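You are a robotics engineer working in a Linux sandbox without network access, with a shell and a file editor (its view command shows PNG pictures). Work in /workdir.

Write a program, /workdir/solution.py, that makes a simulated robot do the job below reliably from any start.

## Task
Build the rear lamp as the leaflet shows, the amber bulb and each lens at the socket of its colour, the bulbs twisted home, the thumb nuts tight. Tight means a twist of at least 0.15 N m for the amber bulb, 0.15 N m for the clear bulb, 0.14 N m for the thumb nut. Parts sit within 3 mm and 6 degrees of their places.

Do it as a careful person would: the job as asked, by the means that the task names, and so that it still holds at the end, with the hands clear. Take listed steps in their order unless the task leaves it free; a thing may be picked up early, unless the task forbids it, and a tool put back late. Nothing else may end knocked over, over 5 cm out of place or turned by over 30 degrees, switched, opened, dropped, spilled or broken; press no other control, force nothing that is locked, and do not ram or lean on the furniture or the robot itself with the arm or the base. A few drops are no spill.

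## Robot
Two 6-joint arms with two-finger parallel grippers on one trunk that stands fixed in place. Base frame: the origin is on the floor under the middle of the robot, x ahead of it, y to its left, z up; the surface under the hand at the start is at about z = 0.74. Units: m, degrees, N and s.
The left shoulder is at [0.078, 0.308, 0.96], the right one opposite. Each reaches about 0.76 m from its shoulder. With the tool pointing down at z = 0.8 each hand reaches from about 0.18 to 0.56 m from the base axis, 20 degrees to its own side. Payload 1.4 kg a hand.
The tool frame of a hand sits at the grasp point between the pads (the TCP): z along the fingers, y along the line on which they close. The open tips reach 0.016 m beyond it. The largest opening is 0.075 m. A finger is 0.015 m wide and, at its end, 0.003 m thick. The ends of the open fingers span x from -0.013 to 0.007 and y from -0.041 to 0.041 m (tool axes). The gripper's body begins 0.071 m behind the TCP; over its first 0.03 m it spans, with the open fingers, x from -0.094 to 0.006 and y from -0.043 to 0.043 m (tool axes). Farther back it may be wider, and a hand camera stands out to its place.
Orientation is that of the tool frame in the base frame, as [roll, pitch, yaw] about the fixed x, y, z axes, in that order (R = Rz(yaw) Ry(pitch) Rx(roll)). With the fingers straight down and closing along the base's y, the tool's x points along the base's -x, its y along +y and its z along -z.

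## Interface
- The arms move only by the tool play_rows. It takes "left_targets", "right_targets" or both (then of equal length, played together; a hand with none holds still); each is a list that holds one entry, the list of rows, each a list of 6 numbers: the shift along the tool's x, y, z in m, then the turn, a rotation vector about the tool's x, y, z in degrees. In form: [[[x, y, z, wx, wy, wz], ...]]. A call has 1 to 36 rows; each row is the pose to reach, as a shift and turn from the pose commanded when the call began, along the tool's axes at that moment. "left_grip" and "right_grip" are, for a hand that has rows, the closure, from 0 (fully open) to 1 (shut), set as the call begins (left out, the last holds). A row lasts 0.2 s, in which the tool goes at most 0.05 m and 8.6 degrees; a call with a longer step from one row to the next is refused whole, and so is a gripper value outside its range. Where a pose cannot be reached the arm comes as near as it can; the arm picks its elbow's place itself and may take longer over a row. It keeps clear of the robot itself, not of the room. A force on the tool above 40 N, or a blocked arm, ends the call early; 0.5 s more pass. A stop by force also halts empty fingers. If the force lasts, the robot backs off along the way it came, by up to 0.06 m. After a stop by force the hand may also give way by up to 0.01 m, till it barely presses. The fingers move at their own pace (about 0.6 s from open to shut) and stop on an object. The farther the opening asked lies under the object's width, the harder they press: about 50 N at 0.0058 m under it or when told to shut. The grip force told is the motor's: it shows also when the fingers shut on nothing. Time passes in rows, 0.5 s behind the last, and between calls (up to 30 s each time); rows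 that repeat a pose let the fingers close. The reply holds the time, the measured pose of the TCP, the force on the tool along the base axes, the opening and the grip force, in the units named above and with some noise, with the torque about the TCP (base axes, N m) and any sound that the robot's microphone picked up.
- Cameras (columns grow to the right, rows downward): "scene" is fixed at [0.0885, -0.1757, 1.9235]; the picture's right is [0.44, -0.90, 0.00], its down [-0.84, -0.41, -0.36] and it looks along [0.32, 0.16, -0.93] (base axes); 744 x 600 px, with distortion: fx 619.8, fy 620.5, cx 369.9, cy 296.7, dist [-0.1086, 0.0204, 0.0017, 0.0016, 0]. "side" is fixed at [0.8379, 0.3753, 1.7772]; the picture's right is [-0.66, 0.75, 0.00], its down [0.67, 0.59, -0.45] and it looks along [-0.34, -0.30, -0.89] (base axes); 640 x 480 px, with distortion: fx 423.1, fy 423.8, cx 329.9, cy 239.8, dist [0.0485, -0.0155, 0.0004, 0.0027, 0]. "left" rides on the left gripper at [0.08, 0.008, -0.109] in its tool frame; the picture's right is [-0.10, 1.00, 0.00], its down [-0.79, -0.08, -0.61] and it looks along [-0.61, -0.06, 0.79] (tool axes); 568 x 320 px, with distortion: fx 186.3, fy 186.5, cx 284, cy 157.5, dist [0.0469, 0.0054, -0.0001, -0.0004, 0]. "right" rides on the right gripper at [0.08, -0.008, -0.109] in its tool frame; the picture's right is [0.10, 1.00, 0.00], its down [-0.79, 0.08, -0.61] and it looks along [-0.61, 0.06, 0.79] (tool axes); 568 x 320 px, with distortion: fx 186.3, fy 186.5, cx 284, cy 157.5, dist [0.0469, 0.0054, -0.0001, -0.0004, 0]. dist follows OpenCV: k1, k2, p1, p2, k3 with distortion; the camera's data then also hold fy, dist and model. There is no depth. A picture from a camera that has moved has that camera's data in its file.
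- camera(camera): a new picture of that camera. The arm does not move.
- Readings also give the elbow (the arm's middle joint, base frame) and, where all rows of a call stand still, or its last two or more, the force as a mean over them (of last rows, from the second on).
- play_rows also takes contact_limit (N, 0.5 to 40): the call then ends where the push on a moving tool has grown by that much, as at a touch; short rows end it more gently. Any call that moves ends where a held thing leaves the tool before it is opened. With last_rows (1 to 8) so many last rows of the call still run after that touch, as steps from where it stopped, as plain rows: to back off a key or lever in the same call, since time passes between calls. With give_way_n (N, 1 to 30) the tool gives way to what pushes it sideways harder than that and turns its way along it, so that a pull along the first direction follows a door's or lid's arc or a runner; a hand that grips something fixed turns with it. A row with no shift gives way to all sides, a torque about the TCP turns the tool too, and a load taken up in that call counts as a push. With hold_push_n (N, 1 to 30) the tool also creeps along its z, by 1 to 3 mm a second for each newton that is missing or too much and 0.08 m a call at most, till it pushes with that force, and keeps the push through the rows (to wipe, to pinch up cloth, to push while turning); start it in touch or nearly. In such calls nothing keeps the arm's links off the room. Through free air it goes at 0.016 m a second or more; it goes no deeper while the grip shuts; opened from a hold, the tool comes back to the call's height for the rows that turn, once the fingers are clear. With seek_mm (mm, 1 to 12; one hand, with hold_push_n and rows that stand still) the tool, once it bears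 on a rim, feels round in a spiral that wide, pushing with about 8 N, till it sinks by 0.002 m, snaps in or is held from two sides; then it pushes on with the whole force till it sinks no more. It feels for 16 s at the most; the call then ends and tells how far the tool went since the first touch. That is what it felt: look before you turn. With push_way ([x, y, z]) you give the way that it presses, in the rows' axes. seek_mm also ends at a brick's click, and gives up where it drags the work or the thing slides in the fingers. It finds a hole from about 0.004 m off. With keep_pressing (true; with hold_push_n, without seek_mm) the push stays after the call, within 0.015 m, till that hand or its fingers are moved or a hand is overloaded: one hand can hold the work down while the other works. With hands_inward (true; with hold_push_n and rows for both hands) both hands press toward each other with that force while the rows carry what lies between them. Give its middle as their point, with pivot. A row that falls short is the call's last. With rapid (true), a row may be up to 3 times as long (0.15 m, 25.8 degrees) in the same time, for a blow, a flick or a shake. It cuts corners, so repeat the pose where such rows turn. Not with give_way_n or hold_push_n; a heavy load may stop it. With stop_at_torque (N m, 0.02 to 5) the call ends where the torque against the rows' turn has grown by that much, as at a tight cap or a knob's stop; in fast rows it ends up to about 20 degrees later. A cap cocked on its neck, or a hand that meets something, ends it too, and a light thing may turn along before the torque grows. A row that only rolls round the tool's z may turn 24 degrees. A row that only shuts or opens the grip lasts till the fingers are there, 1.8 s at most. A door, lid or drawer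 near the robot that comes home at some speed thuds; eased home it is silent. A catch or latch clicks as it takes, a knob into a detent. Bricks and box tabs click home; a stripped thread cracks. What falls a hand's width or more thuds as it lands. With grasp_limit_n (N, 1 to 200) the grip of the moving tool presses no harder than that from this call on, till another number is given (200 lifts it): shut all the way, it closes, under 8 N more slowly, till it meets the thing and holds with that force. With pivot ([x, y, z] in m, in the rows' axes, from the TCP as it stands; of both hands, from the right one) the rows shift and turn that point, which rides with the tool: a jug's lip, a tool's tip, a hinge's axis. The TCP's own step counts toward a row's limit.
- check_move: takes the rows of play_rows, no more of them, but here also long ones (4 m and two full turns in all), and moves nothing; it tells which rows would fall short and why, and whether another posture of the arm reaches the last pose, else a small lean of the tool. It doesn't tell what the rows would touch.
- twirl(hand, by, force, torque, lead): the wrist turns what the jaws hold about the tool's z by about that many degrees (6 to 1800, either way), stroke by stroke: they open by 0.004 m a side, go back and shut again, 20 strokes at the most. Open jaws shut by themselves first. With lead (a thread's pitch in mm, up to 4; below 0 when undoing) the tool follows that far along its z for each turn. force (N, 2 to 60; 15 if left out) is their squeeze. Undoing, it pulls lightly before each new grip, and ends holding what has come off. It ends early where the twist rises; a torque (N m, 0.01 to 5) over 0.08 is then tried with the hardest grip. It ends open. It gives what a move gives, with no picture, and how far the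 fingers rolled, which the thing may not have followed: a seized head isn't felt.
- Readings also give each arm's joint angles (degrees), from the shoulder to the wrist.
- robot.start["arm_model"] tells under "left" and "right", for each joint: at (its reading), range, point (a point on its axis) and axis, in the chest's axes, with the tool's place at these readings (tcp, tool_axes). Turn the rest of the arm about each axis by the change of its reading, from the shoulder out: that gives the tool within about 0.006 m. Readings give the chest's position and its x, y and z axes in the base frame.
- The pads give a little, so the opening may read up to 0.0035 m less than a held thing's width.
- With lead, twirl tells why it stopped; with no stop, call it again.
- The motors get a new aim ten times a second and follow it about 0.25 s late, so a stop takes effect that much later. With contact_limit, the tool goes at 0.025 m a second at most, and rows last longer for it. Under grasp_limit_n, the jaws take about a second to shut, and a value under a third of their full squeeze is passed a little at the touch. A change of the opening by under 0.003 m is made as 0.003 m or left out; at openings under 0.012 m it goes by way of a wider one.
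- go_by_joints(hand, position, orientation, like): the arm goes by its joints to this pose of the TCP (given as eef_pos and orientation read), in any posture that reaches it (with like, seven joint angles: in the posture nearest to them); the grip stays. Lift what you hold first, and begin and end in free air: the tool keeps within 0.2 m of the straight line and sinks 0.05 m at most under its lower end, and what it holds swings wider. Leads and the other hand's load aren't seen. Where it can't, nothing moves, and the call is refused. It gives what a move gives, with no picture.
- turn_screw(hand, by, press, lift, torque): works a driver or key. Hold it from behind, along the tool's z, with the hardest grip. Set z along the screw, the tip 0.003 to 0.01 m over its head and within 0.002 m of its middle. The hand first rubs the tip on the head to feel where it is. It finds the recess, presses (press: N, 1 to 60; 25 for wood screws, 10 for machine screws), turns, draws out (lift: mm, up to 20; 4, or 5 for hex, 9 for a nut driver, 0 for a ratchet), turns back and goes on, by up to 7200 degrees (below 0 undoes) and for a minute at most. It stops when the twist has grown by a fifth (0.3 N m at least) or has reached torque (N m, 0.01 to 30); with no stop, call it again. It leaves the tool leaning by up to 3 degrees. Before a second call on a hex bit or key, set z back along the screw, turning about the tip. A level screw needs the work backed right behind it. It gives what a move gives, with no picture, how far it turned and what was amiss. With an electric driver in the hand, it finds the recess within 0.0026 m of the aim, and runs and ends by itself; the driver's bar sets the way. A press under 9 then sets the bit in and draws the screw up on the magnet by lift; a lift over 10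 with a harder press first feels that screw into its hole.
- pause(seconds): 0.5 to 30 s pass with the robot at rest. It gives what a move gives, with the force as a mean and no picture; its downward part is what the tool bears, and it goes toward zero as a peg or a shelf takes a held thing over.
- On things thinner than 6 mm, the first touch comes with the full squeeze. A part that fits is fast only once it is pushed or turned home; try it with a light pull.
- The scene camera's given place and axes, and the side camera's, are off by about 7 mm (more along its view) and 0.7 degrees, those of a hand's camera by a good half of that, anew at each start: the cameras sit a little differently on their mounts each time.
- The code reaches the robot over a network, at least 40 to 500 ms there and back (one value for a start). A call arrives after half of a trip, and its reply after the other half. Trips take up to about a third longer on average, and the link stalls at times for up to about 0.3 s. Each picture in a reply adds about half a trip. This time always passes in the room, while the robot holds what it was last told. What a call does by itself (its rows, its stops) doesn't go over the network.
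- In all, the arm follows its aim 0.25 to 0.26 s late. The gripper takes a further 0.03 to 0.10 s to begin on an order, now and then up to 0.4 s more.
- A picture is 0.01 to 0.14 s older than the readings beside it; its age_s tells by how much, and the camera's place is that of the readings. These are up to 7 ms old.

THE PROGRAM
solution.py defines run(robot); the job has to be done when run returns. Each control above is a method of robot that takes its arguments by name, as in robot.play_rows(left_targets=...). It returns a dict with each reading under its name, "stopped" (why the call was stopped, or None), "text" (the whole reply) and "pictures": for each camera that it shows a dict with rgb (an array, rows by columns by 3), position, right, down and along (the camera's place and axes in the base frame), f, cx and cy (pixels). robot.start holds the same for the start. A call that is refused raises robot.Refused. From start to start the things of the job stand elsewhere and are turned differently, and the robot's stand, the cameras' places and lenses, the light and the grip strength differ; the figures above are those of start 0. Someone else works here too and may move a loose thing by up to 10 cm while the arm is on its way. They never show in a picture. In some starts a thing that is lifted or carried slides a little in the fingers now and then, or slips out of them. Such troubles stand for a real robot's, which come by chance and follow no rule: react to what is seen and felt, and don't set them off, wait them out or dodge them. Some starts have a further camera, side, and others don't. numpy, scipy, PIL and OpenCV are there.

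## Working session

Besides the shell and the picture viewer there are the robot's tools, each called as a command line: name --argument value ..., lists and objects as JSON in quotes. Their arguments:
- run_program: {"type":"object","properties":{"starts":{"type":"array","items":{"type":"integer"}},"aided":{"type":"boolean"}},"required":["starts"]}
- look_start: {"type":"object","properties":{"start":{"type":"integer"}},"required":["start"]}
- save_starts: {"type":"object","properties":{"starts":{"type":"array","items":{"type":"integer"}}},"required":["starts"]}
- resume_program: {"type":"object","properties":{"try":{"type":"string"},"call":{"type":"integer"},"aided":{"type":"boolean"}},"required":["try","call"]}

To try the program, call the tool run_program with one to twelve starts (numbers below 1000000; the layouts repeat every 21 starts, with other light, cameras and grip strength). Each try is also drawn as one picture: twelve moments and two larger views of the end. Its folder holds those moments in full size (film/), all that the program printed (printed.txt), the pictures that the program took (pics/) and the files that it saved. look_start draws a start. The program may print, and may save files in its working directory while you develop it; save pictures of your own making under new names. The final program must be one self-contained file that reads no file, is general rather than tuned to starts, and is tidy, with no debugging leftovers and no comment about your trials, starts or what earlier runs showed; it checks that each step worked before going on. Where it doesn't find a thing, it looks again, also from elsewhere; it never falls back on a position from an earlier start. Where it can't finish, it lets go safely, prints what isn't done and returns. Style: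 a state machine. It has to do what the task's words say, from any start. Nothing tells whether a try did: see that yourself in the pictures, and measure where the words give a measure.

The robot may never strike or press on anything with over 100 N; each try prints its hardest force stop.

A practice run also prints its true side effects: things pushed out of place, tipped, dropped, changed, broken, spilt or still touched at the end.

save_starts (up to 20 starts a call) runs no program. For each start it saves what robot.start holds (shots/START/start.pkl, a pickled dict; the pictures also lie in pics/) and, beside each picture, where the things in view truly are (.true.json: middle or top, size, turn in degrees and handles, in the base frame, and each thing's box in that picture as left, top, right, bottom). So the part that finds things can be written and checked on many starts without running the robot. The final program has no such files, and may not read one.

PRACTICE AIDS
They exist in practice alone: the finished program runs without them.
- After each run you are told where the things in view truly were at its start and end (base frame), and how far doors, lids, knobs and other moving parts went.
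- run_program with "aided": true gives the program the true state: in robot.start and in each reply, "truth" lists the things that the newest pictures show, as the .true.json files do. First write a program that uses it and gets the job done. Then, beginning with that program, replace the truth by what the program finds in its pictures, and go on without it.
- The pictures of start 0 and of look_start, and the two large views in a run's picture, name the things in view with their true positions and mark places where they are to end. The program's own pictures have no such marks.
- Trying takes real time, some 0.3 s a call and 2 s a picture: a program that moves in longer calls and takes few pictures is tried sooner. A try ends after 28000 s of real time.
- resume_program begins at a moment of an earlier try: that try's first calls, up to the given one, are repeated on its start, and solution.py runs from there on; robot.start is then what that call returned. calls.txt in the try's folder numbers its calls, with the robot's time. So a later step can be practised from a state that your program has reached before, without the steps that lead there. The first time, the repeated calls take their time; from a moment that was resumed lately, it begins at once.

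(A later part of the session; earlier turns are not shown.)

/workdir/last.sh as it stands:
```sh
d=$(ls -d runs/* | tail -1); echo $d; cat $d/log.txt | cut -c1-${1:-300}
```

run_program --starts '[0]' --aided true

```text
start 0: the program ran to its end; ended at 172 s after 82 calls; force stops 0; side effects: none; picture: runs/028_start0/film.png
truly, at the start (base frame, m): lamp housing middle [0.462, -0.117, 0.764], turned 173.0 degrees; reflector bowl middle [0.479, 0.098, 0.756], turned -64.0 degrees; amber lens middle [0.442, -0.479, 0.759], turned 168.0 degrees; reflector bowl middle [0.584, 0.096, 0.756], turned 13.0 degrees; red lens middle [0.444, -0.245, 0.759], turned 2.0 degrees; reflector bowl middle [0.579, -0.001, 0.756], turned -159.0 degrees; clear lens middle [0.427, -0.356, 0.759], turned -78.0 degrees; blue seal middle [0.65, 0.306, 0.758], turned -89.0 degrees; chrome bezel middle [0.584, -0.371, 0.76], turned -100.0 degrees; amber bulb middle [0.326, 0.207, 0.751], turned 19.0 degrees; clear bulb middle [0.314, 0.299, 0.751], turned 114.0 degrees; clear bulb middle [0.319, 0.421, 0.751], turned 124.0 degrees; thumb nut middle [0.36, -0.216, 0.747], turned -160.0 degrees; thumb nut middle [0.349, -0.401, 0.747], turned 122.0 degrees; bulb block middle [0.383, 0.276, 0.748], turned -90.0 degrees; reflector block middle [0.478, 0.306, 0.747], turned -90.0 degrees
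truly, at the end (base frame, m): lamp housing middle [0.406, -0.038, 0.764], turned 121.0 degrees; reflector bowl middle [0.479, 0.098, 0.756], turned -64.0 degrees; amber lens middle [0.442, -0.479, 0.759], turned 168.0 degrees; reflector bowl middle [0.584, 0.096, 0.756], turned 13.0 degrees; red lens middle [0.444, -0.245, 0.759], turned 2.0 degrees; reflector bowl middle [0.579, -0.001, 0.756], turned -159.0 degrees; clear lens middle [0.427, -0.356, 0.759], turned -78.0 degrees; blue seal middle [0.65, 0.306, 0.758], turned -89.0 degrees; chrome bezel middle [0.584, -0.371, 0.76], turned -100.0 degrees; amber bulb middle [0.326, 0.207, 0.751], turned 19.0 degrees; clear bulb middle [0.314, 0.299, 0.751], turned 114.0 degrees; clear bulb middle [0.319, 0.421, 0.751], turned 124.0 degrees; thumb nut middle [0.36, -0.216, 0.747], turned -160.0 degrees; thumb nut middle [0.349, -0.401, 0.747], turned 122.0 degrees; bulb block middle [0.383, 0.276, 0.748], turned -90.0 degrees; leaflet middle [0.771, -0.122, 0.873], turned -91.0 degrees
```

```bash
cd /workdir && ls && ls -la src exp && wc -l src/*.py && cat build.py
```

```text
__pycache__
a1.py
a2.py
build.py
ck
d1.py
e1.pkl
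e1.py
e2.py
e3.py
e4.py
e5.py
exp
f1.py
fw.py
geo.py
k0.py
kin.py
last.sh
lib.py
looks.py
mont.py
off.py
pics
q1.py
q2.py
q3.py
q4.py
r1.py
r2.py
r3.py
r4.py
runs
s1.py
shots
snaps.py
solution.py
src
src_v1
start0
t1.py
t10.py
t11.py
t2.pkl
t2.py
t3.pkl
t3.py
t4.pkl
t4.py
t5.py
t6.py
t7.py
t8.py
t9.py
tab.py
v
vis.py
exp:
total 88
drwxr-xr-x  2 agent agent 4096 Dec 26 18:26 .
drwxr-xr-x 12 agent agent 4096 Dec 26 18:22 ..
-rw-r--r--  1 agent agent 5113 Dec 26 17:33 common.py
-rw-r--r--  1 agent agent 5892 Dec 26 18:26 dev.py
-rw-r--r--  1 agent agent 1220 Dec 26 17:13 lag.py
-rw-r--r--  1 agent agent 1427 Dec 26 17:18 x1.py
-rw-r--r--  1 agent agent  842 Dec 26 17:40 x10.py
-rw-r--r--  1 agent agent 1009 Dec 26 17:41 x11.py
-rw-r--r--  1 agent agent 1208 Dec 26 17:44 x12.py
-rw-r--r--  1 agent agent  817 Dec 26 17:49 x13.py
-rw-r--r--  1 agent agent 1417 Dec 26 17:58 x14.py
-rw-r--r--  1 agent agent 1617 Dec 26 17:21 x2.py
-rw-r--r--  1 agent agent 1053 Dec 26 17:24 x3.py
-rw-r--r--  1 agent agent  931 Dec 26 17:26 x4.py
-rw-r--r--  1 agent agent 1250 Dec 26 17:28 x5.py
-rw-r--r--  1 agent agent  908 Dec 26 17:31 x6.py
-rw-r--r--  1 agent agent 1011 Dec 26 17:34 x7.py
-rw-r--r--  1 agent agent 1567 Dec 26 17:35 x8.py
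-rw-r--r--  1 agent agent 1414 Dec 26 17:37 x9.py
-rw-r--r--  1 agent agent   34 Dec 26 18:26 y.py

src:
total 132
drwxr-xr-x  2 agent agent  4096 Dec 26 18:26 .
drwxr-xr-x 12 agent agent  4096 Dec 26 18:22 ..
-rw-r--r--  1 agent agent  5295 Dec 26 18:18 p1_geom.py
-rw-r--r--  1 agent agent  9653 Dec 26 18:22 p2_shapes.py
-rw-r--r--  1 agent agent 13437 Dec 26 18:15 p3_vision.py
-rw-r--r--  1 agent agent 11239 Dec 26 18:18 p4_arm.py
-rw-r--r--  1 agent agent  4921 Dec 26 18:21 p4b_survey.py
-rw-r--r--  1 agent agent 12067 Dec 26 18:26 p5a_parts.py
-rw-r--r--  1 agent agent  8954 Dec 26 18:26 p5b_world.py
-rw-r--r--  1 agent agent  8700 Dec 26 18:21 p6a_plan.py
-rw-r--r--  1 agent agent  6174 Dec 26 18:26 p6b_drag.py
-rw-r--r--  1 agent agent 11214 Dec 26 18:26 p7_hands.py
-rw-r--r--  1 agent agent 10948 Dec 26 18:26 p8_job.py
   170 src/p1_geom.py
   188 src/p2_shapes.py
   287 src/p3_vision.py
   251 src/p4_arm.py
    84 src/p4b_survey.py
   276 src/p5a_parts.py
   176 src/p5b_world.py
   168 src/p6a_plan.py
    99 src/p6b_drag.py
   256 src/p7_hands.py
   239 src/p8_job.py
  2194 total
import glob,sys
parts=[open(f).read() for f in sorted(glob.glob('/workdir/src/p*.py'))]
s=''.join(parts).rstrip()+'\n'
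for f in sys.argv[1:]: s+='\n\n'+open(f).read()
open('/workdir/solution.py','w').write(s); compile(s,'solution.py','exec'); print(len(s.splitlines()),'lines')
```

```bash
cd /workdir && sh last.sh 250
```

```text
runs/028_start0
START  @0 t0
CALIBRATE  @6 t10
  survey scene [ 280. -622.  580.] leaflet  | housing e[-1,-6,0] | seal e[0,-6,0] | bezel e[-2,-9,0] | reflector block  | bulb block  | red lens e[-8,-5,0] | amber lens e[-10,-3,0] | clear lens e[-5,-14,0] | reflector e[1,-4,0] | reflector e[2,-6,0] 
  L10 housing 0.92/315e[-5,-5,0]
  L12 housing 0.91/284e[-5,-7,0]
  L14 seal 1.00/441e[3,-1,0]
  L16 seal 1.00/453e[3,-1,0]
  L20 housing 0.97/316e[-2,-1,0]
  L22 housing 0.92/256e[-1,-1,0]
  L24 bezel 0.81/446e[5,-5,0]
  L26 bezel 0.90/456e[3,-2,0]
  survey scene [ 282. -616.  588.] leaflet  | housing e[-2,-1,0] | seal e[1,2,0] | bezel e[3,-2,0] | reflector block  | bulb block  | red lens e[-6,0,0] | amber lens e[-7,2,0] | clear lens e[-3,-9,0] | reflector e[1,2,0] | reflector e[3,1,0] | reflec
SURVEY  @28 t53
INSPECT housing @28 t53
  L31 housing 0.99/310e[-2,-1,0]
INSPECT red lens @31 t59
  L33 housing 0.90/341e[-2,-2,0] | red lens 0.88~0.89/135e[-1,-1,0] | clear lens 0.78~0.83/179e[1,-2,0] | nut 1.00/41e[-1,-2,0]
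INSPECT thumb nut @33 t62
  L35 housing 0.78/190e[-2,-2,0] | red lens 0.86/123e[-1,-1,0] | clear lens 0.89/61e[1,-2,0] | nut 1.00/65e[-1,-2,0] | nut 1.00/35e[0,-1,0]
INSPECT amber lens @35 t64
  L37 clear lens 0.77/194e[1,-2,0] | amber lens 0.89~0.90/135e[2,-2,0]
INSPECT bezel @37 t67
  L39 bezel 0.81~0.82/487e[1,-1,0]
INSPECT reflector @39 t69
  L41 refl 0.75>0.96/32e[-1,-1,4]t0/62 | refl 0.60>0.88/50e[-1,-10,5]t0/63
INSPECT reflector @41 t73
  L45 housing? 0.70/258e[4,0,0] | refl? 0.22/145e[2,-11,5]t0/63 | refl? 0.09/22e[2,-2,4]t0/62 | refl 0.63>0.92/34e[-8,9,3]t0/68
INSPECT seal @45 t88
  L47 refl? 0.20/47e[-8,9,3]t0/68 | seal 1.00/474e[6,3,0]
INSPECT clear bulb @47 t91
  L49 clear bulb 0.61>0.71/63e[5,4,0]t82/83 | amber bulb 1.00/62e[6,0,0]t82/82 | clear bulb 0.62>0.71/68e[5,1,1]t82/79
HAUL reflector @49 t94
  pull -0.138 [  0. 200.]
  L54 red lens 0.77/131e[4,2,0] | nut 0.95/30e[4,1,0] | housing 0.91/338e[4,1,0]
  shut 5.3 20.6 z54
INSPECT housing @62 t127
  L66 refl? 0.17/97e[3,-11,5]t0/63 | housing 0.93/241e[5,3,0]
HAUL reflector @66 t140
  pull 0.138 [-40.  -69.3]
  L71 refl 0.86/39e[3,-8,5]t0/65 | refl? 0.00/0e[2,0,4]t0/62 | housing 0.94/353e[5,1,0]
  shut 5.3 19.4 z56
INSPECT housing @79 t168
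  L82 housing 0.95/419e[7,4,0]
HAUL reflector @82 t171
END FETCH calls 82 t 171.3 real 55 cpu 14 setbacks 0
```

```bash
cd /workdir && cat src/p1_geom.py src/p2_shapes.py src/p3_vision.py
```

```text
"""Builds the rear lamp: reflectors, bulbs, seal, lenses, bezel and thumb nuts, in the leaflet's order."""
import collections
import enum
import functools
import itertools

import cv2
import numpy as np
from scipy.ndimage import map_coordinates
from scipy.spatial.transform import Rotation

# ---------------------------------------------------------------- geometry

MM = 0.001
BENCH = 0.74
UP = np.array([0.0, 0.0, 1.0])
rad, deg, norm = np.radians, np.degrees, np.linalg.norm


def rot(v):
    return cv2.Rodrigues(np.asarray(v, float))[0]


def rotvec(R):
    return Rotation.from_matrix(R).as_rotvec()


def rot_x(a):
    c, s = np.cos(a), np.sin(a)
    return np.array([[1, 0, 0], [0, c, -s], [0, s, c]])


def rot_y(a):
    c, s = np.cos(a), np.sin(a)
    return np.array([[c, 0, s], [0, 1, 0], [-s, 0, c]])


def rot_z(a):
    c, s = np.cos(a), np.sin(a)
    return np.array([[c, -s, 0], [s, c, 0], [0, 0, 1]])


def pose(R=np.eye(3), p=(0, 0, 0)):
    T = np.eye(4)
    T[:3, :3], T[:3, 3] = R, p
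    return T


def shift(x=0.0, y=0.0, z=0.0):
    return pose(p=(x, y, z))


def on_bench(x, y, yaw=0.0, height=0.0):
    return pose(rot_z(yaw), (x, y, BENCH + height))


def inv(T):
    return pose(T[:3, :3].T, -T[:3, :3].T @ T[:3, 3])


def apply(T, P):
    return np.asarray(P, float) @ T[:3, :3].T + T[:3, 3]


def at_places(P, places):
    """The points P of a thing on the bench, for each row x, y, yaw of places."""
    x, y, yaw = np.moveaxis(places[..., None], -2, 0)
    c, s = np.cos(yaw), np.sin(yaw)
    return np.stack([x + c * P[:, 0] - s * P[:, 1], y + s * P[:, 0] + c * P[:, 1], 0 * x + BENCH + P[:, 2]], -1)


def moved(T, d):
    """T shifted by d[:3] and turned about its own origin by d[3:], both in base axes."""
    out = T.copy()
    out[..., :3, :3], out[..., :3, 3] = rot(d[3:]) @ T[..., :3, :3], T[..., :3, 3] + d[:3]
    return out


def gap(A, B):
    """The d for which moved(A, d) is B."""
    return np.r_[B[:3, 3] - A[:3, 3], rotvec(B[:3, :3] @ A[:3, :3].T)]


def lever(r):
    """Carries a small shift and turn to a point that lies r from its centre."""
    A = np.eye(6)
    A[:3, 3:] = [[0, r[2], -r[1]], [-r[2], 0, r[0]], [r[1], -r[0], 0]]
    return A


def unit(v):
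    return v / (norm(v, axis=-1, keepdims=True) + 1e-12)


def heading(v):
    return np.arctan2(v[1], v[0])


def wrap(a):
    return (a + np.pi) % (2 * np.pi) - np.pi


def ramp(x, low, high):
    return np.clip((x - low) / (high - low), 0, 1)


def tilt_of(T):
    return np.arccos(np.clip(T[2, 2], -1, 1))


def spread(xy, z, tilt, yaw):
    """Covariance of a pose from its standard deviations in mm and degrees."""
    return np.diag(np.r_[xy * MM, xy * MM, z * MM, rad([tilt, tilt, yaw])] ** 2)


def box(xs, ys, zs, step=1000):
    """Points on the faces of a box that is given in mm."""
    axes = [np.linspace(a, b, int(np.ceil((b - a) / step)) + 1) for a, b in (xs, ys, zs)]
    P = np.array(list(itertools.product(*axes)))
    return P[((P == P.min(0)) | (P == P.max(0))).any(1)] * MM


# ---------------------------------------------------------------- kinematics

HANDS = ("left", "right")
SIDE = {"left": 1, "right": -1}
ARM_BASE = {hand: np.array([0.06, 0.3 * SIDE[hand], 0.96]) for hand in HANDS}
SHOULDER, UPPER_ARM, FOREARM, WRIST, ELBOW_BEND = 0.02, 0.264, 0.25224, 0.074, rad(13.763)
WRIST_TO_TCP = np.array([0.044, 0.0, 0.1663])
JOINT_LOW = rad([-145, -85, 21, -85, -85, -115])
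JOINT_HIGH = rad([145, 115, 170, 86, 85, 115])
OPENING = 0.075


def forward(hand, q):
    """Nominal tool pose, and the places of shoulder, elbow and both wrist joints."""
    R = rot_z(q[0])
    shoulder = ARM_BASE[hand] + R[:, 0] * SHOULDER
    elbow = shoulder + (R @ rot_y(q[1]))[:, 2] * UPPER_ARM
    pitch = elbow + (R @ rot_y(q[1] + q[2] - ELBOW_BEND))[:, 2] * FOREARM
    R = R @ rot_y(q[1] + q[2] + q[3])
    wrist = pitch + R[:, 2] * WRIST
    R = R @ rot_x(q[4]) @ rot_z(q[5])
    return pose(R, wrist + R @ WRIST_TO_TCP), (shoulder, elbow, pitch, wrist)


def inverse(hand, T):
    """Nominal joint angles for a tool pose, or for a stack of them; NaN beyond the arm's length."""
    R = T[..., :3, :3]
    w = T[..., :3, 3] - R @ WRIST_TO_TCP - ARM_BASE[hand]
    swing = np.arctan2(w[..., 1], w[..., 0])
    c, s = np.cos(swing)[..., None], np.sin(swing)[..., None]
    ahead, across = c * R[..., 0, :] + s * R[..., 1, :], c * R[..., 1, :] - s * R[..., 0, :]
    pitch = np.arctan2(ahead[..., 2], R[..., 2, 2]) % (2 * np.pi)
    x = np.hypot(w[..., 0], w[..., 1]) - SHOULDER - WRIST * np.sin(pitch)
    z = w[..., 2] - WRIST * np.cos(pitch)
    c = (x * x + z * z - UPPER_ARM ** 2 - FOREARM ** 2) / (2 * UPPER_ARM * FOREARM)
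    bend = np.arccos(np.where(np.abs(c) <= 1, c, np.nan))
    lift = np.arctan2(x, z) - np.arctan2(FOREARM * np.sin(bend), UPPER_ARM + FOREARM * c)
    elbow = bend + ELBOW_BEND
    return np.stack([swing, lift, elbow, pitch - lift - elbow, np.arcsin(np.clip(-across[..., 2], -1, 1)),
                     np.arctan2(across[..., 0], across[..., 1])], -1)


def pointing_down(yaw, lean=0.0, towards=0.0):
    """Tool axes with the camera looking along yaw, and the fingers leant by lean towards a heading."""
    axis = np.array([np.sin(towards), -np.cos(towards), 0.0])
    return rot(axis * lean) @ rot_z(yaw) @ np.diag([-1.0, 1.0, -1.0])


# ---------------------------------------------------------------- shapes

# How the inside of an edge differs from its outside in a picture.
DARK, BRIGHT, BLUE, WARM, ANY = range(5)


def edge_set(points, steps, outward, tone):
    """Rows of: point, step along the edge, direction out of the material, tone."""
    return np.c_[points, steps, outward, np.full(len(points), tone)]


def circle(r, z, tone, x=0.0, inward=False):
    n = int(np.clip(2 * np.pi * r / (2 * MM), 16, 64))
    a = np.arange(n) * 2 * np.pi / n
    out = np.c_[np.cos(a), np.sin(a), 0 * a]
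    return edge_set(out * r + (x, 0, z), np.cross(UP, out) * 2 * np.pi * r / n, -out if inward else out, tone)


class Lathe:
    """A solid of revolution about z; its profile is rows of radius and height in mm, from the foot up."""

    def __init__(self, profile, tone=None, rings=(), hides=True):
        self.r, self.z = np.array(profile, float).T * MM
        self.tone, self.hides = tone, hides
        self.rings = [circle(r * MM, z * MM, t, inward=inward) for r, z, t, inward in rings]
        self.centre = np.array([0, 0, (self.z[0] + self.z[-1]) / 2])
        self.radius = np.hypot(self.r.max(), np.ptp(self.z) / 2)
        self.cloud = np.vstack([circle(r, z, 0)[::2, :3] for r, z in zip(self.r, self.z)])

    def distance(self, P):
        z = P[..., 2]
        side = np.hypot(P[..., 0], P[..., 1]) - np.interp(z, self.z, self.r)
        return np.maximum(side, np.maximum(self.z[0] - z, z - self.z[-1]))

    def edges(self, eye):
        return np.vstack(self.rings + (self.silhouette(eye) if self.tone is not None else []) + [np.zeros((0, 10))])

    def silhouette(self, eye):
        faces = np.vstack([(0, -1), unit(np.c_[np.diff(self.z), -np.diff(self.r)]), (0, 1)])
        found = []
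        for i, (r, z) in enumerate(zip(self.r, self.z)):
            below, above = faces[i], faces[i + 1]
            if below[0] * above[1] - below[1] * above[0] > 0:
                E = circle(r, z, self.tone)
                sight = np.c_[E[:, 6:8] @ eye[:2] - r, np.full(len(E), eye[2] - z)]
                mean = unit(below + above)
                E[:, 6:9] = E[:, 6:9] * mean[0] + UP * mean[1]
                found.append(E[(sight @ below) * (sight @ above) < 0])
            if i + 1 < len(self.r) and above[0] > 0.05:
                c = (r - above[1] * (eye[2] - z) / above[0]) / (norm(eye[:2]) + 1e-9)
                for a in heading(eye) + np.arccos(c) * np.array([1, -1]) if abs(c) < 1 else ():
                    out = np.array([np.cos(a), np.sin(a), 0])
                    span = out * (self.r[i + 1] - r) + UP * (self.z[i + 1] - z)
                    n = int(np.ceil(norm(span) / (2 * MM)))
                    points = out * r + UP * z + np.outer((np.arange(n) + 0.5) / n, span)
                    normal = out * above[0] + UP * above[1]
                    found.append(edge_set(points, np.tile(span / n, (n, 1)), np.tile(normal, (n, 1)), self.tone))
        return found


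class Slab:
    """A plate with round corners and round holes along its length (mm). Its outline is seen at its
    top edge or, where the wall faces the eye, at its foot; a mirroring wall shows only the height seen_at."""

    def __init__(self, length, width, corner, height, tone=None, holes=(), fillet=0, seen_at=None):
        self.half = np.array([length, width]) / 2 * MM
        self.corner, self.height, self.fillet, self.hides = corner * MM, height * MM, fillet * MM, True
        self.levels = (0, self.height) if seen_at is None else (seen_at * MM, seen_at * MM)
        self.holes = [(x * MM, r * MM) for x, r, _ in holes]
        self.centre = np.array([0, 0, self.height / 2])
        self.radius = norm(np.r_[self.half, self.height / 2])
        rim = self.outline(0 if tone is None else tone)
        self.cloud = np.vstack([rim[::3, :3], rim[::3, :3] + UP * self.height])
        self.rim = np.vstack([rim[:0 if tone is None else None]]
                             + [circle(r * MM, 0, t, x * MM, True) for x, r, t in holes if t is not None])

    def outline(self, tone):
        arc = circle(self.corner, 0, tone)
        arc = arc[np.abs(arc[:, 6:8]).min(1) > 0.01]
        arc[:, :2] += np.sign(arc[:, 6:8]) * (self.half - self.corner)
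        found = [arc]
        for axis, sign in itertools.product((0, 1), (1, -1)):
            span = 2 * (self.half[axis] - self.corner)
            n = int(np.ceil(span / (4 * MM)))
            along, out = np.eye(3)[axis], sign * np.eye(3)[1 - axis]
            points = np.outer((np.arange(n) + 0.5) / n - 0.5, along * span) + out * self.half[1 - axis]
            found.append(edge_set(points, np.tile(along * span / n, (n, 1)), np.tile(out, (n, 1)), tone))
        return np.vstack(found)

    def distance(self, P):
        d = np.abs(P[..., :2]) - (self.half - self.corner)
        side = norm(np.maximum(d, 0), axis=-1) + np.minimum(d.max(-1), 0) - self.corner
        for x, r in self.holes:
            side = np.maximum(side, r - np.hypot(P[..., 0] - x, P[..., 1]))
        return np.maximum(side, np.maximum(-P[..., 2], P[..., 2] - self.height))

    def edges(self, eye):
        E = self.rim.copy()
        out, up = unit(np.c_[((eye - E[:, :3]) * E[:, 6:9]).sum(1), np.full(len(E), eye[2])]).T
        E[:, 2] = np.where(out > 0, *self.levels) + self.fillet * (np.sign(out) - out)
        E[:, :3] += E[:, 6:9] * self.fillet * (up - 1)[:, None]
        return E


PITCH, STUD_X = 74, 138
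SOCKETS, STUDS = np.array([-PITCH, 0, PITCH]) * MM, np.array([-STUD_X, STUD_X]) * MM
GLOBE = 37 * MM


def openings(r, tone, stud_r=None, stud_tone=None):
    return ([(x, r, tone) for x in (-PITCH, 0, PITCH)]
            + [(x, stud_r, stud_tone) for x in (-STUD_X, STUD_X) if stud_r])


def lens_shape(tone):
    return Lathe([(33, 0), (33, 3), (29, 3.1), (27, 27), (24, 28), (23, 32), (17, 35), (6, 38)], tone)


def bulb_shape(tone):
    return Lathe([(7.5, 0), (7.5, 18), (7.7, 21), (9.6, 27), (12.2, 32.5), (13, 37), (12.3, 41.2), (10.2, 45),
                  (7, 48), (3, 49.7)], tone)


HOUSING = Slab(306, 80, 25, 30, DARK, openings(22, None), fillet=3)
SOCKET = Lathe([(11, 0), (11, 26.5)], rings=[(11.1, 26.5, BRIGHT, False), (7.5, 26.5, BRIGHT, True)])
STUD = Lathe([(3, 33), (3, 47.5), (2, 49)], BRIGHT)
GLAND = Slab(16, 14, 2, 20)
REFLECTOR = Lathe([(15, 0), (22, 22.9), (26.8, 23), (26.8, 32)],
                  rings=[(24.2, 31.3, BRIGHT, True), (26.8, 31.3, BLUE, False)])
SEATED_REFLECTOR = Lathe([(15, 0), (22, 22.9), (26.8, 23), (26.8, 32)],
                         rings=[(24.2, 31.3, BRIGHT, True), (26.8, 31.3, BRIGHT, False)])
SEAL = Slab(306, 80, 25, 2, BLUE, openings(27.2, BLUE, 7, BLUE))
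BEZEL = Slab(306, 80, 25, 6, ANY, openings(30.2, ANY, 4), seen_at=4.5)
LENS = {"amber": lens_shape(WARM), "red": lens_shape(WARM), "clear": lens_shape(ANY)}
BULB = {"amber": bulb_shape(WARM), "clear": bulb_shape(ANY)}
NUT = Lathe([(7.8, 0), (7.8, 2.95), (9.7, 3), (9.7, 13), (8.5, 14)], DARK)
BULB_BLOCK = Slab(170, 40, 4, 16, WARM, [(x, 8.5, DARK) for x in (-55, 0, 55)])
REFLECTOR_BLOCK = Slab(236, 50, 6, 8, WARM)
PEG = Lathe([(11, 8), (11, 14)])
REST_SPINE, REST_BAR = Slab(244, 30, 1, 8), Slab(9, 88, 1, 17)
LEAFLET_FOOT, LEAFLET_SHEET = Slab(4, 440, 1, 2), Slab(315, 440, 1, 2)

# A finger, level by level from its tip: z, the x of its sloping back, and its thickness (mm).
FINGER = np.array([(16, -7, 2.2), (8, -13, 3.8), (0, -19, 6), (-10, -28, 8.5), (-20, -38, 11), (-30, -47, 14.5),
                   (-40, -57, 18.5), (-50, -72, 24), (-58, -94, 28), (-71, -94, 28)]) * MM
FINGER_FRONT = 6.5 * MM
TIP = np.array([(FINGER_FRONT, 0, FINGER[0, 0]), (FINGER[0, 1], 0, FINGER[0, 0])])


def finger_corners(width, sign):
    return np.array([[(x, sign * (width / 2 + t), z) for x in (FINGER_FRONT, back) for t in (0, thick)]
                     for z, back, thick in FINGER])


@functools.cache
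def gripper_cloud(millimetres):
    """Points on fingers, body and camera in the tool frame, at an opening."""
    camera = pose(rot_y(-np.arctan2(0.61, 0.79)), (0.08, 0, -0.109))
    points = [box((-94, 6), (-45, 45), (-101, -71), 15), box((-74, -14), (-30, 30), (-170, -110), 20),
              apply(camera, box((-10, 10), (-26, 26), (-21, 0), 11)), box((0, 60), (-10, 10), (-135, -120), 20)]
    for z in np.r_[16:-12:-4, -12:-72:-10] * MM:
        back, thick = (np.interp(-z, -FINGER[:, 0], FINGER[:, k]) for k in (1, 2))
        xs = np.linspace(back, FINGER_FRONT, 4 if z > -0.02 else 7)
        points.append([(x, sign * (millimetres * MM / 2 + t), z) for x in xs for t in (0, thick) for sign in (1, -1)])
    return np.vstack(points)


class Fingers:
    """The outline that the open fingers show to their own camera, in the tool frame: up the outer edge, over the
    tip and down the inner edge, as x, distance from the pad's face and z (mm)."""
    CORNERS = np.array([(6.5, 15.1, -30), (6.5, 7.5, -12), (6.5, 5.1, 1.1), (6.5, 2.8, 14), (5.2, 3.2, 16.5),
                        (6.9, 0, 14.1), (-3.3, 0, 14.7), (-13, 0.5, 8), (-28, 1.1, -10), (-47, 2.6, -30)]) * MM
    hides = False

    def __init__(self):
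        found = []
        for sign in (1, -1):
            for i, (a, b) in enumerate(itertools.pairwise((self.CORNERS + (0, OPENING / 2, 0)) * (1, sign, 1))):
                n = int(np.ceil(norm(b - a) / (2 * MM)))
                out = (1, 0, 1) if i == 4 else (0, sign if i < 4 else -sign, 0)
                points = a + np.outer((np.arange(n) + 0.5) / n, b - a)
                found.append(edge_set(points, np.tile((b - a) / n, (n, 1)), np.tile(out, (n, 1)), DARK))
        self.outline = np.vstack(found)

    def edges(self, eye):
        return self.outline


# ---------------------------------------------------------------- seeing

class View:
    """A picture with its camera. T is the best estimate of the camera's pose."""

    def __init__(self, picture):
        self.rgb = np.ascontiguousarray(picture["rgb"])
        self.height, self.width = self.rgb.shape[:2]
        self.focal = np.array([picture["f"], picture.get("fy", picture["f"])])
        self.centre = np.array([picture["cx"], picture["cy"]])
        self.dist = np.array(picture.get("dist", np.zeros(5)), float)
        u, _, v = np.linalg.svd(np.c_[picture["right"], picture["down"], picture["along"]])
        self.told = pose(u @ v, picture["position"])
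        self.T = self.told
        self.blind = np.zeros((self.height, self.width), np.uint8)
        self.lab = cv2.cvtColor(self.rgb.astype(np.float32) / 255, cv2.COLOR_RGB2Lab)
        light, a, b = cv2.split(self.lab)
        value = self.rgb.max(2).astype(np.float32)
        # Scaled so that a plain edge steps by one or more. The last three together are the tone ANY.
        self.tones = np.stack([-light / 10, value / 25, -b / 9, (a + 0.6 * b) / 12, light / 8, a / 4, b / 4])
        self.slopes = {}

    def pixels(self, P):
        depth = np.maximum(P[..., 2], 1e-3)
        x, y = np.clip(P[..., 0] / depth, -2, 2), np.clip(P[..., 1] / depth, -2, 2)
        k1, k2, p1, p2, k3 = self.dist
        r2 = x * x + y * y
        f = 1 + r2 * (k1 + r2 * (k2 + r2 * k3))
        return np.stack([x * f + 2 * p1 * x * y + p2 * (r2 + 2 * x * x),
                         y * f + p1 * (r2 + 2 * y * y) + 2 * p2 * x * y], -1) * self.focal + self.centre

    def project(self, P):
        return self.pixels(apply(inv(self.T), P))

    def shows(self, P, border=3):
        """Whether points lie in the picture and clear of the gripper."""
        C = apply(inv(self.T), P)
        u = self.pixels(C)
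        inside = (C[:, 2] > 0.02) & (u >= border).all(1) & (u < (self.width - border, self.height - border)).all(1)
        i = np.where(inside[:, None], u + 0.5, 0).astype(int)
        return inside & (self.blind[i[:, 1], i[:, 0]] == 0)

    def blank(self, P, margin):
        hull = cv2.convexHull(np.round(self.project(P)).astype(np.int32))
        cv2.fillConvexPoly(self.blind, hull, 1)
        cv2.polylines(self.blind, [hull], True, 1, 2 * margin + 1)

    def slope(self, blur):
        """Gradients of the tones, scaled so that a step of one gives one at any blur."""
        if blur not in self.slopes:
            soft = np.stack([cv2.GaussianBlur(t, (0, 0), blur) for t in self.tones])
            self.slopes[blur] = np.stack(np.gradient(soft, axis=(2, 1)), -1) * np.float32(2.5 * np.hypot(blur, 1))
        return self.slopes[blur]


class Contour:
    """The visible edges of a set of pieces at the pose T: where they fall in the picture, and how they move."""

    def __init__(self, view, pieces, T, others=()):
        eye = view.T[:3, 3]
        placed = [(shape, T @ offset) for shape, offset in pieces]
        found = []
        for shape, A in placed:
            E = shape.edges(apply(inv(A), eye))
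            found.append(np.c_[apply(A, E[:, :3]), E[:, 3:6] @ A[:3, :3].T, E[:, 6:9] @ A[:3, :3].T, E[:, 9]])
        E = np.vstack(found)
        E = E[view.shows(E[:, :3])]
        E = E[~hidden(E[:, :3], eye, placed + list(others))]
        self.points, self.tone = E[:, :3], E[:, 9].astype(int)
        self.at = view.project(self.points)
        step = view.project(self.points + E[:, 3:6]) - self.at
        normal = unit(np.c_[step[:, 1], -step[:, 0]])
        outward = view.project(self.points + E[:, 6:9] * 1e-4) - self.at
        self.normal = normal * np.sign((normal * outward).sum(1))[:, None]
        self.weight = np.minimum(norm(step, axis=1) / 2, 2)
        slide = np.stack([view.project(self.points + e * 1e-5) - self.at for e in np.eye(3)], -1) / 1e-5
        self.flow = np.concatenate([slide, np.cross((self.points - T[:3, 3])[:, None], slide)], -1)

    def match(self, view, reach):
        """For each point, the distance along its normal to the best edge, and whether there is one."""
        s = np.arange(-reach - 1, reach + 1.01, 0.5)
        along = np.c_[-self.normal[:, 1], self.normal[:, 0]]
        X = (self.at[:, None, None] + s[:, None, None] * self.normal[:, None, None]
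             + np.array([-0.8, 0, 0.8])[:, None] * along[:, None, None])
        steps = np.zeros((len(X), len(s) - 4))
        for tone in np.unique(self.tone):
            rows = self.tone == tone
            images = view.tones[tone:] if tone == ANY else view.tones[tone:tone + 1]
            v = np.array([map_coordinates(t, [X[rows, ..., 1], X[rows, ..., 0]], order=1, mode="nearest").mean(-1)
                          for t in images])
            d = v[..., :-4] - v[..., 4:]
            steps[rows] = norm(d, axis=0) if tone == ANY else d[0]
        s = s[2:-2]
        peaks = np.zeros(steps.shape, bool)
        peaks[:, 1:-1] = (steps[:, 1:-1] >= steps[:, :-2]) & (steps[:, 1:-1] > steps[:, 2:])
        merit = np.where(peaks, np.sqrt(np.maximum(steps, 0)) * np.exp(-0.5 * (s / reach) ** 2), 0)
        k, i = np.clip(merit.argmax(1), 1, len(s) - 2), np.arange(len(X))
        before, best, after = steps[i, k - 1], steps[i, k], steps[i, k + 1]
        fine = np.clip(0.5 * (before - after) / np.minimum(before - 2 * best + after, -1e-6), -0.5, 0.5)
        return s[k] + 0.5 * fine, (merit.max(1) > 0) & (best > 0.3)


def hidden(P, eye, placed):
    """Which points are hidden from the eye by the placed shapes."""
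    sight = unit(eye - P)
    out = np.zeros(len(P), bool)
    for shape, A in placed:
        if not shape.hides:
            continue
        to_centre = apply(A, shape.centre) - P
        nearest = (to_centre * sight).sum(1)
        i = np.nonzero(~out & (norm(np.cross(to_centre, sight), axis=1) < shape.radius) & (nearest > -shape.radius))[0]
        if len(i):
            first = np.maximum(nearest[i] - shape.radius, 2 * MM)
            t = first[:, None] + np.arange(0, 2 * shape.radius, 2.5 * MM)
            inside = shape.distance(apply(inv(A), P[i, None] + t[..., None] * sight[i, None])) < -0.3 * MM
            out[i] = (inside & (t < norm(eye - P[i], axis=1)[:, None])).any(1)
    return out


def coarse_search(view, contour, cov):
    """Tries a grid of poses over the ways in which the contour is most unsure; gives the best and the grid's step."""
    pick = np.linspace(0, len(contour.at) - 1, min(len(contour.at), 110)).astype(int)
    at, normal, weight, tone = (a[pick] for a in (contour.at, contour.normal, contour.weight, contour.tone))
    root = np.linalg.cholesky(cov + 1e-14 * np.eye(6))
    flow = contour.flow[pick] @ root
    across = np.einsum("nk,nkj->nj", normal, flow) * np.sqrt(weight / weight.sum())[:, None]
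    _, sizes, ways = np.linalg.svd(across, full_matrices=False)
    step = 1.0
    while np.prod(2 * np.floor(3 * sizes / step) + 1) > 12000:
        step *= 1.2
    axes = [np.arange(-n, n + 1) * step / max(size, 1e-9) for size, n in zip(sizes, np.floor(3 * sizes / step))]
    grid = np.stack(np.meshgrid(*axes), -1).reshape(-1, 6)
    grid = grid[norm(grid, axis=1) < 3.6] @ ways
    u = np.round(at + np.einsum("nkj,gj->gnk", flow, grid)).astype(int)
    x, y = np.clip(u[..., 0], 0, view.width - 1), np.clip(u[..., 1], 0, view.height - 1)
    slopes = view.slope(float(np.ceil(step * 1.4) / 2))
    fall = -(slopes[tone, y, x] * normal).sum(-1)
    rows = tone == ANY
    if rows.any():
        fall[:, rows] = norm((slopes[ANY:, y[:, rows], x[:, rows]] * normal[rows]).sum(-1), axis=0)
    fall = np.clip(fall, -0.3, 4)
    merit = np.where(view.blind[y, x] | (x != u[..., 0]) | (y != u[..., 1]), 0.2, fall / (1 + np.abs(fall)))
    score = merit @ weight / weight.sum() - 0.004 * (grid ** 2).sum(1)
    return root @ grid[score.argmax()], step


class Sighting:
    """A pose fitted to a picture. fit is the share of the visible contour that lies on edges."""

    def __init__(self, T, information=None, fit=0.0, length=0.0):
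        self.T, self.information, self.fit, self.length = T, information, fit, length

    def good(self, fit=0.55, length=10):
        return self.fit >= fit and self.length >= length


def locate(view, pieces, T0, cov, others=()):
    """Fits the pieces, expected at T0 with the covariance cov, to the edges of the picture."""
    T, step, window = T0, 1.0, cov
    for _ in range(2):
        contour = Contour(view, pieces, T, others)
        if len(contour.at) < 8:
            return Sighting(T0)
        d, step = coarse_search(view, contour, window)
        T = moved(T, d)
        if step < 1.5:
            break
        across = np.einsum("nk,nkj->nj", contour.normal, contour.flow)
        window = np.linalg.inv(np.linalg.inv(cov) + across.T @ across / len(across) / (1.5 * step) ** 2)
    # The seventh unknown is how many pixels the whole outline looks fatter than it is.
    prior = np.zeros((7, 7))
    prior[:6, :6], prior[6, 6] = np.linalg.inv(cov), 1 / 0.25 ** 2
    fat = 0.0
    for reach in (max(3.0, 2 * round(step)), 2.5, 2.0, 2.0):
        contour = Contour(view, pieces, T, others)
        if len(contour.at) < 8:
            return Sighting(T0)
        miss, found = contour.match(view, reach)
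        J = np.c_[np.einsum("nk,nkj->nj", contour.normal, contour.flow), np.ones(len(miss))]
        length = contour.weight.sum()
        trust = contour.weight * found * min(1, 40 / length) / 0.35 ** 2
        x, start = np.r_[np.zeros(6), fat], np.r_[gap(T0, T), 0]
        for _ in range(6):
            w = trust / (1 + ((miss - J @ x) / (reach / 4)) ** 2)
            data = J.T @ (J * w[:, None])
            x = np.linalg.solve(data + prior, J.T @ (w * miss) - prior @ start)
        T, fat = moved(T, x[:6]), x[6]
    information = data[:6, :6] - np.outer(data[:6, 6], data[:6, 6]) / (data[6, 6] + prior[6, 6])
    fit = contour.weight[found & (np.abs(miss - J @ x) < 0.8)].sum() / length
    return Sighting(T, information, fit, length)


# ---------------------------------------------------------------- what is known

class Belief:
    """One Kalman filter over the errors of both arms, of the cameras and of the places of all things."""

    def __init__(self):
        self.cov = np.zeros((0, 0))
        self.slots = {}

    def reset(self, owner, cov):
        if owner not in self.slots:
            self.slots[owner] = slice(len(self.cov), len(self.cov) + len(cov))
            self.cov = np.pad(self.cov, (0, len(cov)))
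        s = self.slots[owner]
        self.cov[s], self.cov[:, s] = 0, 0
        self.cov[s, s] = cov

    def loosen(self, owner, cov):
        self.cov[self.slots[owner], self.slots[owner]] += cov

    def fade(self, owner, keep, variance):
        s = self.slots[owner]
        self.cov[s] *= keep[:, None]
        self.cov[:, s] *= keep
        self.loosen(owner, np.diag((1 - keep ** 2) * variance))

    def rows(self, blocks):
        H = np.zeros((len(blocks[0][1]), len(self.cov)))
        for owner, block in blocks:
            H[:, self.slots[owner]] += block
        return H

    def expected(self, blocks):
        """Covariance of an apparent pose that hangs on the given (owner, Jacobian) blocks."""
        H = self.rows(blocks)
        return H @ self.cov @ H.T + spread(0.15, 0.15, 0.1, 0.1)

    def learn(self, blocks, residual, information):
        """Moves all owners until residual() is gone, and takes in what the picture told."""
        weigh = np.linalg.inv(self.expected(blocks))
        link = self.cov @ self.rows(blocks).T
        for _ in range(2):
            change = link @ weigh @ residual()
            for owner, s in self.slots.items():
                owner.nudge(change[s])
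        self.cov -= link @ (weigh - weigh @ np.linalg.inv(weigh + information) @ weigh) @ link.T
        self.cov = (self.cov + self.cov.T) / 2


class Thing:
    """A rigid set of (shape, offset) pieces. It rides on its parent (an arm or a thing), if it has one."""

    def __init__(self, belief, name, shape, extras=()):
        self.belief, self.name, self.shape, self.extras = belief, name, shape, list(extras)
        self.put(np.eye(4), np.zeros((6, 6)))

    def put(self, T, cov, parent=None):
        self.parent, self.local = parent, T if parent is None else inv(parent.T) @ T
        self.belief.reset(self, self.axes().T @ cov @ self.axes())

    def loosen(self, cov):
        self.belief.loosen(self, self.axes().T @ cov @ self.axes())

    def nudge(self, d):
        self.local = moved(self.local, d)

    def axes(self):
        return np.eye(6) if self.parent is None else np.kron(np.eye(2), self.parent.T[:3, :3])

    @property
    def T(self):
        return self.local if self.parent is None else self.parent.T @ self.local

    def blocks(self):
        """How its pose hangs on the unknowns of the belief."""
        if self.parent is None:
            return [(self, self.axes())]
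        carry = lever(self.T[:3, 3] - self.parent.T[:3, 3])
        return [(self, self.axes())] + [(owner, carry @ block) for owner, block in self.parent.blocks()]

    def pieces(self):
        return [(self.shape, np.eye(4))] + self.extras

    def placed(self):
        T = self.T
        return [(shape, T @ offset) for shape, offset in self.pieces()]

    def cloud(self):
        return np.vstack([apply(A, shape.cloud) for shape, A in self.placed()])

    def middle(self):
        return apply(self.T, self.shape.centre)
```

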